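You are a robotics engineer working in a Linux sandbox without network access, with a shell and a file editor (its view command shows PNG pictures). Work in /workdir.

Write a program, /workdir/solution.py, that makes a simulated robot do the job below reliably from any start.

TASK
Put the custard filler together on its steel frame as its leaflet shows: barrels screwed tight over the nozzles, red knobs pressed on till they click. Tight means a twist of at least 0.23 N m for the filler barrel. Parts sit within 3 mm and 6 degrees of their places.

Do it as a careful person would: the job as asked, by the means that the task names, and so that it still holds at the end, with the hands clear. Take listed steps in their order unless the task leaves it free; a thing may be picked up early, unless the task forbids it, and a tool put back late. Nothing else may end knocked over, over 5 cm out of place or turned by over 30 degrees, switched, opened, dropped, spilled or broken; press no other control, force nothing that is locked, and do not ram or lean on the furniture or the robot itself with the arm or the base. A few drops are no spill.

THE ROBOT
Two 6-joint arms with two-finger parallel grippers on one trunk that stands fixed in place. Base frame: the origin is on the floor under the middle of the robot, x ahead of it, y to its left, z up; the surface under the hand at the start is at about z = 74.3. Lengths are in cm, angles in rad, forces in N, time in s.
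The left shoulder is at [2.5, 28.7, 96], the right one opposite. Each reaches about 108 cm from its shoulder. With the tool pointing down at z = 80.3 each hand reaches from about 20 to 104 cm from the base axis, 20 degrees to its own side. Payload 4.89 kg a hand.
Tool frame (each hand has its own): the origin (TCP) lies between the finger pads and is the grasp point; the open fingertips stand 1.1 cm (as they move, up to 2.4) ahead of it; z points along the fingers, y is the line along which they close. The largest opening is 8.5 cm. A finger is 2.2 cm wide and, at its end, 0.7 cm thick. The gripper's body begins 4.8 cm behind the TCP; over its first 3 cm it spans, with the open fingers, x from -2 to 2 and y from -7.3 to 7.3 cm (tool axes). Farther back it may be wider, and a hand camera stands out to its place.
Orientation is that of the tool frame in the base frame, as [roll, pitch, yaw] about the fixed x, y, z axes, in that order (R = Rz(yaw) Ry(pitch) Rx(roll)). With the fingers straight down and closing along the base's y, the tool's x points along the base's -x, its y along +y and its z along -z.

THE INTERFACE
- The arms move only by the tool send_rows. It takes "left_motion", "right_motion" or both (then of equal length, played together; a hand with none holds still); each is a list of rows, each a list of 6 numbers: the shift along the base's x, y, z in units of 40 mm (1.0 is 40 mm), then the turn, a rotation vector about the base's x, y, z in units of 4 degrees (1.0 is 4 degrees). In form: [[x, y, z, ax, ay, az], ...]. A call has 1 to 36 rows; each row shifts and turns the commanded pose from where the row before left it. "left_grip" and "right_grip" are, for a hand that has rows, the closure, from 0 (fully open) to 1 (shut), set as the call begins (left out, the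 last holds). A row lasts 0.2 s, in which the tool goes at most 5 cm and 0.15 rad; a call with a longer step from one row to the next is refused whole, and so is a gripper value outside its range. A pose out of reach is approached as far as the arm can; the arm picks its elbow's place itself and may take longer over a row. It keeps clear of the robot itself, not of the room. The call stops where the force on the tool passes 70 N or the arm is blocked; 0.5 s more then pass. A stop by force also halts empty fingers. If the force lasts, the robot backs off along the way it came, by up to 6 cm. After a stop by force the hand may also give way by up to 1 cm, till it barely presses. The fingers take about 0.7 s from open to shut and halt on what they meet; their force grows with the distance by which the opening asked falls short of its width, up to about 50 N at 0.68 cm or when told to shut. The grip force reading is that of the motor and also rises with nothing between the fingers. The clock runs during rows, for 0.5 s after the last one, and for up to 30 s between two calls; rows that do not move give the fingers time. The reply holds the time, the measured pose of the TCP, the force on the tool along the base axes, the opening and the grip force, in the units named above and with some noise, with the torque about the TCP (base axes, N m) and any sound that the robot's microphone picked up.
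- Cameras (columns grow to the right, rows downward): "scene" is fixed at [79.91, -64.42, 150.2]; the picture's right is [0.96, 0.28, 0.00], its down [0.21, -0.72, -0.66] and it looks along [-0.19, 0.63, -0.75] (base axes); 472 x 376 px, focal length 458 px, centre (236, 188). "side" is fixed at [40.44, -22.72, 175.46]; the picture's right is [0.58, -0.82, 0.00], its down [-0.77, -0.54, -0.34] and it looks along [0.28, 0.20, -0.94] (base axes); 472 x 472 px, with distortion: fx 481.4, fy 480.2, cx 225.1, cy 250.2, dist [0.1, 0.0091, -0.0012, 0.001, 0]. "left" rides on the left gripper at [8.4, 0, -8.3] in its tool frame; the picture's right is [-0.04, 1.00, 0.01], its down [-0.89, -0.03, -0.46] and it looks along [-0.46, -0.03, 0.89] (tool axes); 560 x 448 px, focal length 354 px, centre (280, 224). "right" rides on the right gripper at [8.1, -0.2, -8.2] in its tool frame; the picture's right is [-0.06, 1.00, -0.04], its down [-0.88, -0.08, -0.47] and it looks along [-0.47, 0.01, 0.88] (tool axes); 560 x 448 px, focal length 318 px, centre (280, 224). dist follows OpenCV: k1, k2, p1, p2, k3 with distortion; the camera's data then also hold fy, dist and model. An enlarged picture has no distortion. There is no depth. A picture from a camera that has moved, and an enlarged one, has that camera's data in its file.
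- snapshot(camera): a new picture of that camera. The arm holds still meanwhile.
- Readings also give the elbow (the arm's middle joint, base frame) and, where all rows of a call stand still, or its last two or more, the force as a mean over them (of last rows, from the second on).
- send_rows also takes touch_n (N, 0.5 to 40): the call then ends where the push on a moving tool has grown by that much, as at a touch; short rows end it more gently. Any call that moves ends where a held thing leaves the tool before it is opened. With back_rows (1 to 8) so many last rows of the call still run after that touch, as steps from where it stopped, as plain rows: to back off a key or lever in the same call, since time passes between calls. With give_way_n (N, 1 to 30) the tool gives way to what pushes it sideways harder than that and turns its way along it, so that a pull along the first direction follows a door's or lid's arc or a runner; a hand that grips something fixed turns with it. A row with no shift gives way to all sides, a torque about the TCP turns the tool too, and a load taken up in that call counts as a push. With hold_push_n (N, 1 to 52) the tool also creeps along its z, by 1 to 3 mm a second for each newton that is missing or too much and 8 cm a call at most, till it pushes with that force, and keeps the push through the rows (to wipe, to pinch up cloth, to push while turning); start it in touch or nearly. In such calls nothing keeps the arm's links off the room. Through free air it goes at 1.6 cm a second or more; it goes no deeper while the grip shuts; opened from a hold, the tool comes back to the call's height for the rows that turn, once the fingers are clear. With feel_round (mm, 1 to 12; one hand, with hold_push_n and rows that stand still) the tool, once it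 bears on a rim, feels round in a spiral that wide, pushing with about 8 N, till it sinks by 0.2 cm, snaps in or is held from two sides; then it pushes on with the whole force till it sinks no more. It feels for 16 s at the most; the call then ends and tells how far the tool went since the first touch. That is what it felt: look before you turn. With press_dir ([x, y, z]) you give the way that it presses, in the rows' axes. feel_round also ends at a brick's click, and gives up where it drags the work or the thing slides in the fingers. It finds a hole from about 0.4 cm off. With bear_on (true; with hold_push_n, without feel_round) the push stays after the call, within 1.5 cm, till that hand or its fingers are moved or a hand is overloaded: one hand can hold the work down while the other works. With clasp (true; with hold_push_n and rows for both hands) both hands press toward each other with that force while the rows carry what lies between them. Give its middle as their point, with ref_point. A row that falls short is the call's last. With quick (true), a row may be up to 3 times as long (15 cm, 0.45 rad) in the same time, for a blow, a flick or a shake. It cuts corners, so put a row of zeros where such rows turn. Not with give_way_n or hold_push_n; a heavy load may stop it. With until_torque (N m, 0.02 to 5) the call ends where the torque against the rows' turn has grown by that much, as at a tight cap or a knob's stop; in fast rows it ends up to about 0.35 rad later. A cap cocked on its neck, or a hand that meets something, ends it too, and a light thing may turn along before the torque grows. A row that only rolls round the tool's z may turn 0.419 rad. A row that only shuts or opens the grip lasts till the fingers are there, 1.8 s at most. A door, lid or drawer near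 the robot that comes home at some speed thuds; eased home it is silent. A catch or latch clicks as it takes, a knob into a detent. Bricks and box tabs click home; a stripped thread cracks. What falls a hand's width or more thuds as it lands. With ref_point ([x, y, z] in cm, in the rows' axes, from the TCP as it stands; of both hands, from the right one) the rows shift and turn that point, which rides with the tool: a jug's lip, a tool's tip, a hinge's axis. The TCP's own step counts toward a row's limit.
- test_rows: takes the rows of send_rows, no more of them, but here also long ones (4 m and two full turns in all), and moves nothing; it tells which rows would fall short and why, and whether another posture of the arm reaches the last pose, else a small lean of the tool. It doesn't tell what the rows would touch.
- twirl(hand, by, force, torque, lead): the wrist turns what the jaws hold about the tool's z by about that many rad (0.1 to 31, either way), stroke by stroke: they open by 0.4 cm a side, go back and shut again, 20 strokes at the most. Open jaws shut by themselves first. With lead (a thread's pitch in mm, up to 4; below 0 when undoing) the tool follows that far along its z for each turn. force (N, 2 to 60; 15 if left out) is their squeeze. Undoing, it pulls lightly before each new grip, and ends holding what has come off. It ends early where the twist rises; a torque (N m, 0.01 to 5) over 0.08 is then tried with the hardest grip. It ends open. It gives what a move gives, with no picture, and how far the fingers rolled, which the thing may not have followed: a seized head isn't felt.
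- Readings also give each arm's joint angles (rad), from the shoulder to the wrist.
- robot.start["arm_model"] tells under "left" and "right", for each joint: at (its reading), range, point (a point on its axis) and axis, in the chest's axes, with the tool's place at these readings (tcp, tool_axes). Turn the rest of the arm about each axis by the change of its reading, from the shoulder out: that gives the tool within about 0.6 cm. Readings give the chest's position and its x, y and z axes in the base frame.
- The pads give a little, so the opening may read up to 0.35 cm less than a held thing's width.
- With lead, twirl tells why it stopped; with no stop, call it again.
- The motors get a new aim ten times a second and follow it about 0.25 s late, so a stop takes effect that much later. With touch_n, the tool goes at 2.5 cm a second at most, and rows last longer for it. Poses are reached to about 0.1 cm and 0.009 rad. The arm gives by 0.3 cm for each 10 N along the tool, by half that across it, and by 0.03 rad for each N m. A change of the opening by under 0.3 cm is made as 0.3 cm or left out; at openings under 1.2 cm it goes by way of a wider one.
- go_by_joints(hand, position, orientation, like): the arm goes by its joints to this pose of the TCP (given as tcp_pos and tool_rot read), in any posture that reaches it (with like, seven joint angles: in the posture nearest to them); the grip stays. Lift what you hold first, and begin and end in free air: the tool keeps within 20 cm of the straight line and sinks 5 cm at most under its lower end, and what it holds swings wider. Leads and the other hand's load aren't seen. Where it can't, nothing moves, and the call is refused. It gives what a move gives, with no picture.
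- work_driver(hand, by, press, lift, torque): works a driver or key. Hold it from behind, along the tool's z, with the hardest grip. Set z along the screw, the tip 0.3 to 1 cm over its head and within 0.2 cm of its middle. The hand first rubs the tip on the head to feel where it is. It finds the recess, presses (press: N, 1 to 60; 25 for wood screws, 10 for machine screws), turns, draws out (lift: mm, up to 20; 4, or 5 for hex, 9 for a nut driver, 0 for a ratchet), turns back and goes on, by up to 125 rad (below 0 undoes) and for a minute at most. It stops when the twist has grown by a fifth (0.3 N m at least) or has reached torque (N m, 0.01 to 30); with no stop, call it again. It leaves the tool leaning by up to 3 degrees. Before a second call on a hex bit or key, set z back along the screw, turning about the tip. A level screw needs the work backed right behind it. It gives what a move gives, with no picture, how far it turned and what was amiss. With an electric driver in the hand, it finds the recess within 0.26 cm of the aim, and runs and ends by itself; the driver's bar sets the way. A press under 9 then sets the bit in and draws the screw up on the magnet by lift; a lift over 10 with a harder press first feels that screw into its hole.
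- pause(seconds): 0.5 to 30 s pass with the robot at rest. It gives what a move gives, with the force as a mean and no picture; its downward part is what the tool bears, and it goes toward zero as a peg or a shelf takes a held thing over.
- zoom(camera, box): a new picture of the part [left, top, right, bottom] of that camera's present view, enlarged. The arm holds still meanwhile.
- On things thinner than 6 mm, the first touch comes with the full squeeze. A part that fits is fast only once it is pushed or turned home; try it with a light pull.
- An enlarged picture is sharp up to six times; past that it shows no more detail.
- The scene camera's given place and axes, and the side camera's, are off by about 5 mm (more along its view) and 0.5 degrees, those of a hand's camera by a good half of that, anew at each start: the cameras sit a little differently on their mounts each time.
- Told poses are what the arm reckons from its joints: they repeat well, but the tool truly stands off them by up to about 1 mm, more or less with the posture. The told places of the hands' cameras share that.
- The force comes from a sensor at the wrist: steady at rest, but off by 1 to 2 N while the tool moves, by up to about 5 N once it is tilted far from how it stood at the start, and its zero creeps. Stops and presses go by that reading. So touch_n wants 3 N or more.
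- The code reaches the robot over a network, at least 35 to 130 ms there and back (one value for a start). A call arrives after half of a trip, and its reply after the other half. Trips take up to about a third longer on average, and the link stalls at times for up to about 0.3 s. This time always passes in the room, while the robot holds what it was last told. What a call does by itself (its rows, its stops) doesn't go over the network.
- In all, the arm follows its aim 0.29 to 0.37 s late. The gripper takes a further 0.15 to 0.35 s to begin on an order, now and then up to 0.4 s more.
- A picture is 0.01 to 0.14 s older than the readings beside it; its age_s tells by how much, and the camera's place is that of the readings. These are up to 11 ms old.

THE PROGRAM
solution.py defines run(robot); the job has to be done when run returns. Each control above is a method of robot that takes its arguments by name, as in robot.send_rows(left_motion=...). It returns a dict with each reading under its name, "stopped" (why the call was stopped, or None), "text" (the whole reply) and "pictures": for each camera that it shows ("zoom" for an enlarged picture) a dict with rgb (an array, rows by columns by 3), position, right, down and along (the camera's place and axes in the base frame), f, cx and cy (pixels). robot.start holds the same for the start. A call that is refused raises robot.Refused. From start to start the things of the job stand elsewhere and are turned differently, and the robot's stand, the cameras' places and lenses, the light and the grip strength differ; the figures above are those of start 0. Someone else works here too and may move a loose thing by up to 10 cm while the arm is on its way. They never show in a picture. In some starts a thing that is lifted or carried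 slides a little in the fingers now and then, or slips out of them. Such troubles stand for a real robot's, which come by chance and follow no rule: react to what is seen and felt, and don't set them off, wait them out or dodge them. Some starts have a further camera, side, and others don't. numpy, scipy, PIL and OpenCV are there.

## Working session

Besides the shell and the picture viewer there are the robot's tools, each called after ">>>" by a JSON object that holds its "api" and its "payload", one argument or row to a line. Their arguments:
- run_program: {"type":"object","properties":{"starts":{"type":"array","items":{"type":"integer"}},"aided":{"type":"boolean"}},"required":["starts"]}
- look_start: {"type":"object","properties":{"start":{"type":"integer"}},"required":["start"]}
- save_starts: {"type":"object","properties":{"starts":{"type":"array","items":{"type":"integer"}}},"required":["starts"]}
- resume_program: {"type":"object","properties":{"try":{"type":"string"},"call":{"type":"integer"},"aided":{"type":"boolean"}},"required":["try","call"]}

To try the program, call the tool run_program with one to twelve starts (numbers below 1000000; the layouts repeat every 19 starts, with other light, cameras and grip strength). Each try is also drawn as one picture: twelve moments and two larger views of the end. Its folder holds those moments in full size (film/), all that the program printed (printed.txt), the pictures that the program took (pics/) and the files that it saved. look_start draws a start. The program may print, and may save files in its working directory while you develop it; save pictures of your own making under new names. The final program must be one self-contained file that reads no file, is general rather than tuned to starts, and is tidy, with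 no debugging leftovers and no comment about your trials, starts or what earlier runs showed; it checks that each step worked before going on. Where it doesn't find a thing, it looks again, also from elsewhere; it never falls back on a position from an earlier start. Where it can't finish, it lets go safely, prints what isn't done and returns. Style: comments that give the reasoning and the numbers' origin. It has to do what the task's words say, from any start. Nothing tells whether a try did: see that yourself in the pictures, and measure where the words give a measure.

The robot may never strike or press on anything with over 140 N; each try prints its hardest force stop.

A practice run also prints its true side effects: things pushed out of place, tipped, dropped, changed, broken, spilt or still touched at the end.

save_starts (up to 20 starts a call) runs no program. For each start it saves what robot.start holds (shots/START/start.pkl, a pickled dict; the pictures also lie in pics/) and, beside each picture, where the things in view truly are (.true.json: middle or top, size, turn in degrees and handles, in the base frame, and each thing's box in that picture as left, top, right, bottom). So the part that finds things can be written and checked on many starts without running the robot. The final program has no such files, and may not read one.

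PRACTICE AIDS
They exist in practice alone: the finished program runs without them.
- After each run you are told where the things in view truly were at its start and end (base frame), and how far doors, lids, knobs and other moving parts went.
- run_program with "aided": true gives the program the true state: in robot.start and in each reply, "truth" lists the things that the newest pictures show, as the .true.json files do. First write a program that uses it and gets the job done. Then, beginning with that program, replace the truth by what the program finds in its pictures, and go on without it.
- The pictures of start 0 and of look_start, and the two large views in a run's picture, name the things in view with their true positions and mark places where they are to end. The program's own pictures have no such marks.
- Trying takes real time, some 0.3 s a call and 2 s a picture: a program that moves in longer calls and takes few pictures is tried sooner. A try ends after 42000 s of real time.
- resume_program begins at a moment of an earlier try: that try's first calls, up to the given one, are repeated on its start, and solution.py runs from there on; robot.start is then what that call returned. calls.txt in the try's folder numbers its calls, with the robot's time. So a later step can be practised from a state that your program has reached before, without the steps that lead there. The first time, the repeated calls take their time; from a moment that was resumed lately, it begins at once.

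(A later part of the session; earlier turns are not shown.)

```bash
cd /workdir && cat src/20_arm.py
```

```text
# ------------------------------------------------------------------------------------ arms

class Setback(Exception):
    """A step went wrong in a way that a new look and another try may mend."""


# Link lengths as robot.start["arm_model"] gives them. The left arm mirrors the right one.
ARM_FOOT = np.array([6.0, -42.0, 96.0])
UPPER_ARM, FOREARM, WRIST_ASIDE, WRIST_AHEAD, HAND_LENGTH = 42.5, 39.2, 13.4, 10.0, 24.2
# The joints' ranges, narrowed to keep off a stretched or folded elbow and a straight wrist.
JOINT_LOW = np.array([-1.5, -1.3, 0.22, -0.9, 0.35, -2.9])
JOINT_HIGH = np.array([1.6, 1.8, 2.55, 4.5, 2.8, 2.9])
WIDEST = 8.5
STIFFNESS = 20  # N for each cm by which the aim lies inside something firm
SETTLE = 3  # rows at rest after which the tool, which lags its aim, stands still


def fingertip(width):
    """How far the fingertips stand ahead of the TCP; the linkage swings them out as it shuts."""
    return np.interp(width, [0, 2.0, 3.5, 5.5, 7.0, WIDEST], [2.4, 2.42, 2.34, 2.05, 1.67, 1.1])


@functools.lru_cache(maxsize=None)
def hand_balls(width):
    """The hand at an opening as balls (x, y, z, radius) in tool axes, traced from pictures."""
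    inner, tip = width / 2, fingertip(width)

    def chain(xs, start, end, radius):
        count = 2 + int(length(np.subtract(end, start)) / (1.4 * radius))
        return [(x, side * y, z, radius) for y, z in np.linspace(start, end, count)
                for x in xs for side in (-1, 1)]

    knuckle = (inner + 2.55, tip - 4.9)
    balls = chain((-0.85, -0.3, 0.3, 0.85), (inner + 0.35, tip - 0.25), (inner + 0.35, tip - 3.5), 0.35)
    balls += chain((-0.5, 0.5), (inner + 0.8, tip - 1.1), (inner + 0.8, tip - 3.6), 0.52)
    balls += chain((-0.7, 0.7), (inner + 0.75, tip - 4.35), knuckle, 0.75)
    balls += chain((-0.9, 0.9), knuckle, (5.7 + 0.09 * width, -6.2 - 0.28 * width), 0.9)
    balls += chain((-1.2, 1.2), (inner + 0.75, tip - 4.5), (1.4, -7.0), 0.8)
    balls += chain([0], (0.8, -6.8), (2.3, -8.4), 2.1)
    balls += [(0, 0, z, 4.2) for z in (-13, -16, -19, -22, -25.5)]
    balls += [(-4.2, y, z, 1.7) for y in (-1.3, 1.3) for z in (-9.3, -11)]
    balls += [(5, 0, -11.6, 1.1), (6.5, 0, -10.9, 1.1), (8.2, 0, -9.9, 2.4)]
    return np.array(balls)


class Arm:
    """One arm: its kinematics, its readings and its moves."""

    def __init__(self, robot, name, world):
        self.robot, self.name, self.world = robot, name, world
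        self.mirror = np.diag([1.0, -1.0 if name == "left" else 1.0, 1.0, 1.0])
        # Drawn up and in, the arm is out of the other's way and off the wall.
        self.parking = self.mirror @ shift([26, -26, 136]) @ POINTING_DOWN @ self.mirror
        self.offset = np.zeros(3)  # from this arm's told positions to the map's
        self.grip = None  # while a part is in the fingers
        self.way_back = []  # poses that lead out from among the things
        self.tried = []  # poses at which parts were to be taken or left
        self.clicks = 0
        self.read(robot.start)
        self.aim = self.told
        self.camera = Camera(robot, name, world, self)
        world.arms.append(self)

    def read(self, reply):
        def mine(key):
            return np.array(reply[f"{self.name}_{key}"], float)

        self.told = shift(mine("tcp_pos"))
        self.told[:3, :3] = Rotation.from_euler("xyz", mine("tool_rot")).as_matrix()
        self.joints = np.delete(mine("joint angles"), 2)  # the third reading is no real joint
        self.width = float(mine("width"))
        self.force = mine("contact_force")

    @property
    def other(self):
        return next(arm for arm in self.world.arms if arm is not self)

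    @property
    def pose(self):
        return shift(self.offset) @ self.told

    @property
    def held(self):
        return self.grip and self.grip.held

    @property
    def parked(self):
        return length(self.pose[:3, 3] - self.parking[:3, 3]) < 2

    def balls(self):
        hand = hand_balls(self.width)
        return np.vstack([np.c_[carry(self.pose, hand[:, :3]), hand[:, 3]], self.forward(self.joints)[1][0]])

    def solve(self, poses):
        """Joint angles for tool poses, elbow up, and whether each lies within the ranges."""
        poses = self.mirror @ poses @ self.mirror
        across, along = poses[..., :3, 0], poses[..., :3, 2]
        wrist = poses[..., :3, 3] - HAND_LENGTH * along - ARM_FOOT
        aside = WRIST_ASIDE / np.maximum(length(wrist[..., :2]), WRIST_ASIDE)
        pan = np.arctan2(wrist[..., 1], wrist[..., 0]) - np.arcsin(aside)
        out = np.stack([np.cos(pan), np.sin(pan), 0 * pan], -1)
        slope = np.arctan2(-np.sum(along * out, -1), -along[..., 2])
        ahead = np.sum(wrist * out, -1) - WRIST_AHEAD * np.cos(slope)
        above = wrist[..., 2] + WRIST_AHEAD * np.sin(slope)
        cosine = (ahead ** 2 + above ** 2 - UPPER_ARM ** 2 - FOREARM ** 2) / (2 * UPPER_ARM * FOREARM)
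        elbow = np.arccos(np.clip(cosine, -1, 1))
        lift = np.arctan2(ahead, above) - np.arctan2(FOREARM * np.sin(elbow),
                                                     UPPER_ARM + FOREARM * np.cos(elbow))
        swing = np.arccos(np.clip(np.sum(along * np.cross(UP, out), -1), -1, 1))
        back = np.sin(slope)[..., None] * UP - np.cos(slope)[..., None] * out
        roll = np.arctan2(np.sum(across * np.cross(along, back), -1), np.sum(across * back, -1))
        joints = np.stack([pan, lift, elbow, lift + elbow - slope, swing, roll], -1)
        return joints, np.all((joints > JOINT_LOW) & (joints < JOINT_HIGH), -1)

    def forward(self, joints):
        """For rows of joint angles: the tool's poses, and the links as balls."""
        pan, lift, elbow, bend, swing, roll = np.atleast_2d(joints).T[:, :, None]
        out = np.hstack([np.cos(pan), np.sin(pan), 0 * pan])
        side, slope = np.cross(UP, out), lift + elbow - bend
        knee = ARM_FOOT + UPPER_ARM * (np.sin(lift) * out + np.cos(lift) * UP)
        first = knee + FOREARM * (np.sin(lift + elbow) * out + np.cos(lift + elbow) * UP)
        second = first + WRIST_ASIDE * side
        back = np.sin(slope) * UP - np.cos(slope) * out
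        along = np.cos(swing) * side - np.sin(swing) * (np.sin(slope) * out + np.cos(slope) * UP)
        across = np.cos(roll) * back + np.sin(roll) * np.cross(along, back)
        poses = shift(second - WRIST_AHEAD * back + HAND_LENGTH * along)
        poses[:, :3, :3] = np.stack([across, np.cross(along, across), along], -1)
        links = [(ARM_FOOT + 13.8 * side, knee + 13.8 * side, 7, 6.5), (knee, knee + 7 * side, 2, 6.5),
                 (knee, first, 9, 4.8), (first - 1.5 * side, second, 4, 4.8),
                 (second + 1.5 * back, second - 5 * back, 2, 4.8)]
        balls = [np.c_[(a + t * (b - a)) @ self.mirror[:3, :3], 0 * pan + radius]
                 for a, b, count, radius in links for t in np.linspace(0, 1, count)]
        return self.mirror @ poses @ self.mirror, np.stack(balls, 1)

    def link_room(self, joints, solids, floor, other_pose):
        """The least free space between the links and the room, the robot's stand or the other arm."""
        poses, links = self.forward(joints)
        body = hand_balls(WIDEST)
        body = np.vstack([body[body[:, 3] > 2], [(0, 0, -3, 7.5)]])
        hand = carry(poses, body[:, :3])
        other = self.other.forward(self.other.solve(other_pose)[0])[1][0]
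        other = np.vstack([other, np.c_[carry(other_pose, body[:, :3]), body[:, 3]]])
        centres, radii = np.hstack([links[..., :3], hand]), np.r_[links[0, :, 3], body[:, 3]]
        to_other = length(centres[:, :, None] - other[:, :3]) - other[:, 3] - radii[:, None] - 2
        # The stand: a slab up to x = 20 and z = 80 that bears a mast between the arms.
        to_stand = np.minimum(np.maximum(centres[..., 0] - 20, centres[..., 2] - 80),
                              length(centres[..., :2] - [-3, 0]) - 8) - radii
        to_self = (length(hand[:, :, None] - links[:, None, :18, :3])
                   - links[0, :18, 3] - body[:, 3:])
        to_room = self.world.room(links[..., :3], links[0, :, 3], solids, floor, 3.0) - 0.7
        return np.min([to_other.min((1, 2)), to_stand.min(1), to_self.min((1, 2)),
                       to_room.min(1)], 0)

    def travel_room(self, joints):
        """The least free space round the loaded hand and round the links, above all loose things (n x 2)."""
        balls, solids = hand_balls(self.width), self.world.solids()
        if self.held:
            balls = np.vstack([balls, np.pad(self.held.skin, ((0, 0), (0, 1)))])
        hand = self.world.room(carry(self.forward(joints)[0], balls[:, :3]), balls[:, 3], solids, TALLEST)
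        return np.c_[hand.min(-1), self.link_room(joints, solids, TALLEST, self.other.pose)]

    def rows_through(self, poses):
        """Rows, in the interface's units of 4 cm and 4 degrees, from the last aim through poses."""
        poses = np.concatenate([self.aim[None], shift(-self.offset) @ poses])
        return np.c_[np.diff(poses[:, :3, 3], axis=0),
                     np.degrees(turn_between(poses[:-1], poses[1:]))] / 4

    def can_follow(self, poses):
        """Asks the robot, which knows its own body best."""
        keep = np.unique(np.linspace(0, len(poses) - 1, 36).round().astype(int))
        rows = self.rows_through(poses[keep]).tolist()
        try:
            return "short" not in self.robot.test_rows(**{f"{self.name}_motion": rows})["text"]
        except self.robot.Refused:
            return False

    def call(self, control, aim=None, **arguments):
        """Works a control. Unless it ran through to a known aim, the tool's own pose is the new aim."""
        try:
            reply = control(**arguments)
        except self.robot.Refused as refusal:
            raise Setback(f"the robot refused a move: {refusal}") from refusal
        for arm in self.world.arms:
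            arm.read(reply)
        short = "out of reach" in reply["text"]
        self.aim = self.told if aim is None or reply["stopped"] or short else aim
        self.clicks += any(line.startswith("heard") and ("snap" in line or "click" in line)
                           for line in reply["text"].splitlines())
        # The thinnest place on any part is a piston's pin, 0.75 cm across.
        if self.held and self.width < 0.35:
            self.world.lose(self.held.moved(self.pose))
            kind, self.grip = self.held.kind, None
            raise Setback(f"the {kind} slipped out")
        if short:
            raise Setback(f"the {self.name} arm fell short")
        return reply

    def send(self, poses, rest=0, **options):
        """Moves through poses, one a row, and stands for `rest` rows more. True if it felt a touch."""
        poses = np.concatenate([poses] + [poses[-1:]] * rest)
        for part in np.array_split(poses, int(np.ceil(len(poses) / 36))):
            options[f"{self.name}_motion"] = self.rows_through(part).tolist()
            stopped = self.call(self.robot.send_rows, shift(-self.offset) @ part[-1], **options)["stopped"]
            if stopped and "as much as was asked" in stopped:
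                return True
            if stopped:
                self.call(self.robot.pause, seconds=1)  # emptied fingers need time to shut
                raise Setback(f"the {self.name} arm {stopped}")
        if rest:
            self.aim = self.told  # so the next move makes up for what this one missed
        return False

    def line(self, goal, step=1.5, rest=0, **options):
        """Moves the tool straight to a pose, by `step` cm a row."""
        return self.send(between(shift(self.offset) @ self.aim, goal, step), rest, **options)

    def set_opening(self, width):
        grip = {f"{self.name}_grip": float(np.clip(1 - width / WIDEST, 0, 1))}
        self.send((shift(self.offset) @ self.aim)[None], **grip)

    def push_down(self, level, limit):
        """Pushes in steps until something clicks, the tool bottoms near the level or the force is at the limit."""
        unloaded, clicks = self.force, self.clicks
        for _ in range(25):
            load, before = self.force - unloaded, self.pose[2, 3] - level
            step = min(np.clip(before, 0.35, 0.9), (limit - load[2]) / STIFFNESS)
            if step < 0.1 or before < -0.25:
                return
            # Yielding to the side load lets the part find the middle of its guide.
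            self.line(shift(self.offset + np.r_[0.015 * load[:2], -step]) @ self.aim, 0.25)
            left = self.pose[2, 3] - level
            if self.clicks > clicks or before - 0.06 < left < 0.2:
                return

    def back_out(self):
        """Takes the way back without turning, since a twirl may have left the wrist near a joint's end."""
        while self.way_back:
            goal = self.aim.copy()
            goal[:, 3] = self.way_back[0][:, 3]
            self.line(goal, rest=SETTLE * (len(self.way_back) == 1 and not self.held))
            self.way_back.pop(0)

    def routes(self, goal):
        """Ways through joint space to the goal's angles, the lowest and shortest first."""
        start = self.joints
        # Tipping the shoulder back lifts the hand; the wrist's counter-turn keeps its attitude.
        raised = np.array([0, -1.0, 0, -1.0, 0, 0])
        drawn_in = np.array([0.25, -1.0, 1.0, 0, 0, 0])
        yield [start, goal]
        for lift in (0.04, 0.08, 0.13, 0.19, 0.26, 0.35):
            yield [start, (start + goal) / 2 + lift * raised, goal]
            yield [start, start + lift * raised, goal]
            yield [start, goal + lift * raised, goal]
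            yield [start, start + lift * raised, goal + lift * raised, goal]
            yield [start, start + lift * drawn_in, goal + lift * drawn_in, goal]
        draw = np.random.default_rng(0)
        for _ in range(60):
            via = (start + goal) / 2 + 0.3 * raised + draw.normal(0, 0.3, 6)
            yield [start, start + draw.uniform(0, 0.15) * raised, via,
                   goal + draw.uniform(0, 0.15) * raised, goal]

    def pace(self, corners):
        """Joint angles, one set a row, along a route; it starts and ends gently."""
        fine = np.vstack([np.linspace(a, b, 40) for a, b in zip(corners, corners[1:])])
        poses = self.forward(fine)[0]
        # A row may go 5 cm and 0.15 rad; a loaded hand is given more time.
        effort = np.maximum(length(np.diff(poses[:, :3, 3], axis=0)) / (3.2 if self.held else 4.4),
                            length(turn_between(poses[:-1], poses[1:])) / 0.13)
        done = np.r_[0, np.cumsum(effort + 1e-9)]
        steps = np.r_[0.3, 0.6, np.ones(max(0, int(np.ceil(done[-1] - 1.8)))), 0.6, 0.3]
        marks = np.cumsum(steps) / steps.sum() * done[-1]
        return np.stack([np.interp(marks, done, column) for column in fine.T], 1)

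    def route_to(self, goal):
        """Poses that lead to the goal and keep 1.2 cm clear of everything on the map; or None."""
        ends = np.array([self.joints, self.solve(goal)[0]])
        room_at_ends = self.travel_room(ends)
        low, high = np.minimum(JOINT_LOW, self.joints), np.maximum(JOINT_HIGH, self.joints)

        def is_free(joints):
            # From an end that is itself closer than that, the hand only has to draw off by degrees.
            near_ends = room_at_ends - 0.1 + [8, 0] * np.abs(joints[:, None] - ends).max(-1, keepdims=True)
            return np.all(self.travel_room(joints) > np.minimum(1.2, near_ends.min(1)))

        for corners in self.routes(ends[1]):
            joints = self.pace(corners)
            halves = (np.vstack([self.joints, joints[:-1]]) + joints) / 2
            if np.all((joints > low - 0.02) & (joints < high + 0.02)) and is_free(joints) and is_free(halves):
                poses = self.forward(joints)[0]
                if self.can_follow(poses):
                    return poses
        return None

    def go(self, goal, rest=0):
        route = self.route_to(goal)
        if route is None:
            raise Setback(f"no free way for the {self.name} arm")
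        self.send(route, rest)

    def park(self):
        if not self.parked:
            self.go(self.parking)

    def look_at(self, target, distance, ray=-UP, heading=None):
        """Brings the camera to see a point from as near that distance and ray as it can, if it can."""
        self.other.park()
        # The point is aimed 13 degrees above the picture's middle, where no finger hides it.
        sight = self.camera.mount @ turn([np.radians(13), 0, 0])
        slants = [(0, 0)] + list(itertools.product((8, 16, 24, 32, 42, 52), range(0, 360, 30)))
        slant, bearing, spin, farther = np.array([
            s + rest for s in slants
            for rest in itertools.product(range(-180, 180, 20), (1.0, 1.2, 1.45, 1.8))]).T
        sights = (shift(target) @ yawed(bearing) @ pitched(slant) @ yawed(spin - bearing)
                  @ POINTING_DOWN @ shift(np.outer(-distance * farther, UP)))
        poses = sights @ np.linalg.inv(sight)
        joints, reached = self.solve(poses)
        cost = degrees_between(sights[:, :3, 2], np.asarray(ray)) + 50 * (farther - 1)
        if heading is None:
            cost += 6 * np.abs(joints - self.joints).max(1)
        else:
            cost += 0.3 * degrees_between(poses[:, :3, 1], yawed(heading)[:3, 1])
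        order = [i for i in np.argsort(cost) if reached[i]]
        for start in range(0, len(order), 40):
            batch = np.array(order[start:start + 40])
            for i in batch[self.travel_room(joints[batch]).min(1) > 1.4][:2]:
                route = self.route_to(poses[i])
                if route is not None:
                    self.send(route, SETTLE)
                    return True
        return False


def between(start, end, step):
    """Poses along the straight way after start up to end, at most step cm and 0.1 rad apart."""
    way, twist = end[:3, 3] - start[:3, 3], turn_between(start, end)
    count = max(1, int(np.ceil(max(length(way) / step, length(twist) / 0.1))))
    share = np.arange(1, count + 1)[:, None] / count
    poses = turn(share * twist) @ start
    poses[:, :3, 3] = start[:3, 3] + share * way
    return poses
```

```bash
cd /workdir && cat src/35_world.py; cat dev/t16.py; cat dev/rep.py; cat dev/n.sh; cat dev/ed.py
```

```text
# ------------------------------------------------------------------------------------- map

# The frame is bolted to the bench, so the bench's front edge and the two walls keep their
# distances from it. In the frame's axes: x away from the robot, y along the seats to the left.
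BENCH_FRONT, BACK_WALL, SIDE_WALL = -40.5, 39.0, 46.0
# Right of this stands another job's kit, which the hands only pass at a height.
OTHER_JOB, OTHER_JOB_HEIGHT = -49.0, 27.0
# Loose things may be moved unseen, so the arms travel above the tallest, a standing piston.
TALLEST = 10.2

# For each kind, in the order of the search (large things first, since they hide small ones):
# how many there are, and its ways to rest as (tilt, height), the likeliest first.
KINDS = {
    "rack": (1, [(0, 0), (90, 0)]),
    "bar": (1, [(0, 1.4), (0, 0), (90, 0)]),
    "barrel": (3, [(93, 0), (0, 0), (180, 0)]),
    "rest": (1, [(0, 0)]),
    "mould": (6, [(0, 0)]),
    "piston": (3, [(0, 0), (90, 0)]),
    "nozzle": (3, [(0, 0), (77, 0), (180, 0)]),
    "knob": (3, [(0, 0), (90, 0), (129, 0), (180, 0)]),
}

# The parts in the leaflet's order. The heights are those of a part's foot over the bench, and
# follow from the shapes: where it may first meet what it goes on, where it is let go, and where
# it is once fast. From `slide` above that rest, it is guided well enough to be let go early.
# `push` is the most force that it gets: the push fits may take 49 N, and 70 N stop the arm.
Seat = collections.namedtuple("Seat", "entry rest home slide push")
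PARTS = {
    "nozzle": Seat(BOSS_TOP, 2.43, 2.43, 1.0, 20),
    "barrel": Seat(6.93, 5.93, 5.26, 0.0, 12),
    "piston": Seat(12.56, 7.34, 7.34, 1.0, 58),
    "bar": Seat(16.62, 14.65, 14.65, 0.0, 25),
    "knob": Seat(16.62, 15.9, 15.8, 0.3, 58),
}
SURE = 0.8  # a likeness that clutter never reaches
GONE = 0.35  # a likeness that a thing in its mapped place never falls under


def least_likeness(thing):
    """Clutter can match half of a grey thing's outline, but it seldom has the right colour too."""
    return 0.45 if set(thing.shape.marks) - {"plain"} else 0.57


class World:
    """The map: the frame, the room around it, and the things seen on the bench."""

    def __init__(self):
        self.frame = None
        self.scene = None  # the fixed camera
        self.things, self.arms = [], []
        self.missing = collections.Counter({kind: count for kind, (count, _) in KINDS.items()})
        self.last_seen = None  # where a thing last went missing

    @property
    def bench(self):
        return self.frame.pose[2, 3]

    def spot(self, x, y, z=0.0):
        return carry(self.frame.pose, np.array([[x, y, z]], float))[0]

    def on_bench(self, points):
        """Base points in the frame's axes."""
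        return (points - self.frame.pose[:3, 3]) @ self.frame.pose[:3, :3]

    def loose(self, kind):
        return [thing for thing in self.things if thing.kind == kind and not thing.seated]

    def seated(self):
        return [thing for thing in self.things if thing.seated]

    def solids(self, but=()):
        return [thing for thing in [self.frame] + self.things if thing and thing not in but]

    def empty_seats(self, kind):
        """A part of that kind as it would rest in each place that still lacks one."""
        places = [Thing(kind, self.frame.pose @ shift(np.array([0, y, PARTS[kind].rest]) * self.frame.scale),
                        self.frame.scale, seated=True) for y in ([0] if kind == "bar" else [0, -PITCH, PITCH])]
        return [place for place in places if not any(
            part.kind == kind and length(part.middle - place.middle) < 3 for part in self.seated())]

    def solids_at(self, kind, but):
        """The solids as they will be when the last part of that kind is fetched."""
        earlier = list(PARTS)[:list(PARTS).index(kind)]
        return ([thing for thing in self.solids(but) if thing.seated or thing.kind not in earlier]
                + [place for other in earlier for place in self.empty_seats(other)]
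                + self.empty_seats(kind)[:-1])

    def undone(self, kind):
        return KINDS[kind][0] - sum(part.kind == kind and part.fast for part in self.seated())

    def room(self, centres, radii, solids, floor, within=1.5):
        """The free space round each ball, down to a height over the bench; over `within`, a lower bound."""
        if self.frame is None:
            return np.full(centres.shape[:-1], within)
        x, y, z = np.moveaxis(self.on_bench(centres), -1, 0)
        # The walls get 1 cm more, since their distance is known no better than that.
        free = np.minimum(np.minimum(BACK_WALL - x, SIDE_WALL - y) - 1.0, z - floor)
        free = np.minimum(free, np.max([BENCH_FRONT - x, y - OTHER_JOB, z - OTHER_JOB_HEIGHT], 0))
        flat, margin = centres.reshape(-1, 3), np.max(radii) + within
        low, high = flat.min(0), flat.max(0)
        for thing in solids:
            if length(thing.middle - np.clip(thing.middle, low, high)) < thing.radius + margin:
                free = np.minimum(free, thing.distance(centres, radii + within))
        return free - radii

    def lose(self, thing):
        """Notes that a thing is no longer where it was."""
        self.things = [other for other in self.things if other is not thing]
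        self.missing[thing.kind] += 1
        self.last_seen = np.r_[thing.middle[:2], self.bench]

    def refit(self, thing, views, instead_of=None):
        """A resting thing moved onto its edges in the views, and its likeness there."""
        solids = self.solids(but=[thing, instead_of])
        views = [view for view in views if view.contains(thing.skin[::5]).any()]
        views = sorted(views, key=lambda view: -view.per_cm(thing.middle)
                       * view.sees(thing.skin[::5], solids).mean() ** 2)[:4]
        upright = bool(thing.shape.bands) and abs(thing.axis[2]) > 0.999
        found = fit(thing, views, solids, (0.4, 0.4, 0.03), (0, 0, 0 if upright else 20 / thing.radius),
                    growth={"mould": 0.04, "leaflet": 0.015}.get(thing.kind, 0))  # these have their own scales
        score = likeness(found, views, solids)
        if score and thing.kind in PARTS and not upright and len(views) > 1:
            # It may lie on or against something, which only several views can tell.
            leaning = fit(found, views, solids, (0.2, 0.2, 0.4), [25 / thing.radius] * 3)
            leaning_score = likeness(leaning, views, solids) or 0
            if leaning_score > score + 0.08 and leaning.skin[:, 2].min() > self.bench - 0.2:
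                return leaning, leaning_score - 0.08
        return found, score

    def models(self, kind, tilt, height):
        """The kind in a way to rest, at yaws so close that its ends lie within 0.3 cm of one."""
        model = Thing(kind, np.eye(4), self.frame.scale)
        return [model.resting(yawed(yaw) @ pitched(tilt), height * model.scale)
                for yaw in np.arange(0, 180 if model.shape.boxes else 360 if tilt % 180 else 1,
                                     np.degrees(0.6 / model.radius))]

    def search(self, groups, spots, views, wanted):
        """Puts up to `wanted` things like the models on the map, the best borne out first.

        The models come in groups; a later group is tried only if the earlier ones leave doubt.
        """
        goal, doubtful = len(self.things) + wanted, []

        def has_room(thing):
            return len(self.things) < goal and not any(thing.overlaps(other) for other in self.solids())

        for models in groups:
            guesses = [match for view in views if len(self.things) < goal for match in matches(models, spots, view)]
            tried, patience = [], len(doubtful) + 12 + 3 * wanted
            for _, guess in sorted(guesses, key=lambda match: -match[0])[:600]:
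                # A fit can settle on the wrong edges, so each place gets up to three tries.
                if sum(length(guess.middle - middle) < 0.8 for middle in tried) < 3:
                    if len(doubtful) < patience and has_room(guess):
                        tried.append(guess.middle)
                        thing, score = self.refit(guess, views)
                        if score and score > SURE and has_room(thing):
                            self.things.append(thing)
                        elif score:
                            doubtful.append((score, thing))
        for score, thing in sorted(doubtful, key=lambda pair: -pair[0]):
            if score > least_likeness(thing) and has_room(thing):
                self.things.append(thing)

    def find_leaflet(self, views):
        """Maps the leaflet, which leans back by 30 degrees somewhere behind the frame."""
        spots = carry(self.frame.pose, grid(np.arange(10, 28, 0.35), np.arange(-16, 16, 0.35), [0.56]))
        models = [Thing("leaflet", yawed(self.frame.yaw + yaw) @ pitched(30), scale)
                  for yaw, scale in grid(np.arange(-9, 10, 1.5), np.arange(0.9, 1.11, 0.025))]
        self.search([models], spots, views, 1)

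    def find_missing(self, views):
        """Searches the views for whatever the map lacks."""
        spots = carry(self.frame.pose, grid(np.arange(BENCH_FRONT, BACK_WALL, 0.35),
                                            np.arange(OTHER_JOB, SIDE_WALL, 0.35), [0]))
        for kind in +self.missing:
            known = len(self.things)
            self.search([self.models(kind, *way) for way in KINDS[kind][1]], spots, views, self.missing[kind])
            self.missing[kind] -= len(self.things) - known

    def find_seated(self, kind, views):
        """Sees whether a missing part has fallen right into its place."""
        for place in self.empty_seats(kind):
            found = fit(place, views, self.solids(), (0.05, 0.05, 0.05))
            near = length(found.middle - place.middle) < 0.3
            if self.missing[kind] and near and (likeness(found, views, self.solids()) or 0) > 0.7:
                self.things.append(place)
                self.missing[kind] -= 1

    def strike_off(self, views):
        """Takes the loose things that the views contradict off the map, and returns them."""
        gone = []
        for thing in [thing for kind in KINDS for thing in self.loose(kind)]:
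            score = likeness(thing, views, self.solids(but=[thing]))
            if score is not None and score < GONE:
                found, score = self.refit(thing, views)
                if score and score > least_likeness(found):
                    thing.pose = found.pose
                else:
                    self.lose(thing)
                    gone.append(thing)
        return gone
"""Monte Carlo: can a dropped part near the frame be fished out?"""
from rep import *
kind=sys.argv[1]; N=int(sys.argv[2]); rng=np.random.default_rng(1); tilt={'nozzle':77,'knob':90,'piston':90,'barrel':93}[kind]
runs=[Run('016_start%d'%s) for s in (194,196,200,202,207,210,212)]
def can(w,t,so,mk):
    sh=way_out(w,t,so)
    return any(way_to(a,g,t,so,shifts=sh) for g in grips(kind,t.scale,mk) for a in w.arms)
res=collections.defaultdict(list); t0=time.time(); n=0
while n<N:
    r=runs[n%len(runs)]
    m=[m for m in r.meta if sum(k==kind and se for k,P,sc,se,f in m['things'])==1][0]; w=r.world(m['n'])
    for a in w.arms: a.told=a.aim=a.parking; a.joints=a.solve(a.told)[0]
    old=w.loose(kind)[0]; w.things.remove(old); so=w.solids()
    x,y,yaw=rng.uniform(-9,9),rng.uniform(-16,16),rng.uniform(0,360)
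    t=old.resting(yawed(w.frame.yaw+yaw)@pitched(tilt)).moved(shift(w.spot(x,y)))
    if any(t.overlaps(o) or o.distance(t.skin,1).min()<0 for o in so): continue
    n+=1
    k='plain' if can(w,t,so,False) else 'makeshift' if can(w,t,so,True) else 'cleared' if can(w,t,[o for o in so if o.seated or o.kind not in PARTS],True) else 'none'
    res[k].append((round(x,1),round(y),round(yaw)))
print(kind,{k:len(v) for k,v in res.items()},round(time.time()-t0)); print(sorted(res['none']))
"""replay views of full runs"""
from off import *
ST=pickle.load(open('/workdir/shots/0/start.pkl','rb'))
class Run:
    def __init__(s,d):
        s.d=d=d if '/' in d else '/workdir/runs/'+d
        s.meta=pickle.load(open(d+'/views.pkl','rb')); s.fs=sorted(glob.glob(d+'/pics/*zoom.png'),key=lambda f:int(os.path.basename(f).split('_')[0]))
        s.idx={m['n']:i for i,m in enumerate(s.meta)}
    def world(s,n):
        m=s.meta[s.idx[n]]; w=World(); r=O(); r.start=ST
        for h in('left','right'):
            a=Arm(r,h,w); a.offset=m['offset'][h]; a.told=a.aim=shift(-a.offset)@m['tool'][h]; a.joints=a.solve(a.told)[0]; a.camera.fix=m['fix'][h]; a.width=m['width'][h]; a.can_follow=lambda p:True
            if h in m['held']: k,P,wd,op=m['held'][h]; a.grip=Grip(0,Thing(k,P,m['frame'][1]),wd,op)
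        w.scene=Camera(r,'scene',w); w.scene.fix=m['fix']['scene']
        w.frame=m['frame'] and Thing('frame',*m['frame']); w.missing=collections.Counter(m['missing']); w.last_seen=m['last_seen']
        for k,P,sc,se,f in m['things']: t=Thing(k,P,sc,se); t.fast=f; w.things.append(t)
        return w
    def view(s,n,w):
        i=s.idx[n]; m=s.meta[i]; pic=dict(m['pic'],rgb=np.array(Image.open(s.fs[i]).convert('RGB')))
        cam=dict(left=w.arms[0].camera,right=w.arms[1].camera,scene=w.scene)[m['hand']]
        if hasattr(cam,'casts') and not cam.casts:
            cam.casts.append(None)
            first=[x['n'] for x in s.meta if x['hand']==m['hand'] and 'survey' in x['tag']+' survey'*('calibrate' in x['tag'])][:3]
            cam.casts.clear()
            for f in first: j=s.idx[f]; View(dict(s.meta[j]['pic'],rgb=np.array(Image.open(s.fs[j]).convert('RGB'))),cam)
        v=View(pic,cam); v.robot_balls=m['balls']; v.rgb=pic['rgb']; v.meta=m; return v
    def ns(s,word): return [m['n'] for m in s.meta if word in m['tag']]
def nearest(w,v):
    return min(w.things,key=lambda t:length(v.project(t.middle)-v.size/2))
#!/bin/bash
# n.sh RUN [grep -v pattern]
grep -v "${2:-watch\|width}" /workdir/runs/$1/notes.txt | sed "s/  */ /g; s/\[ /[/g; s/ \]/]/g; s/'stopped: the twist at the wrist rose to the torque asked for'/TIGHT/; s/ out \[0. 0. 0.6\]//; s/\([ []\)0\./\1./g; s/-0\./-./g" | cut -c1-${3:-200}
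def sub(path, old, new):
    path='/workdir/src/'+path if '/' not in path else path
    s=open(path).read()
    assert s.count(old)==1, (path, s.count(old), old)
    open(path,'w').write(s.replace(old,new))
def cut(path, start, end, new):
    """replace from start marker up to (not including) end marker (None = to the end)"""
    path='/workdir/src/'+path if '/' not in path else path
    s=open(path).read()
    assert s.count(start)==1, (path, s.count(start), start)
    a=s.index(start); b=len(s) if end is None else s.index(end,a+1)
    open(path,'w').write(s[:a]+new+s[b:])
```

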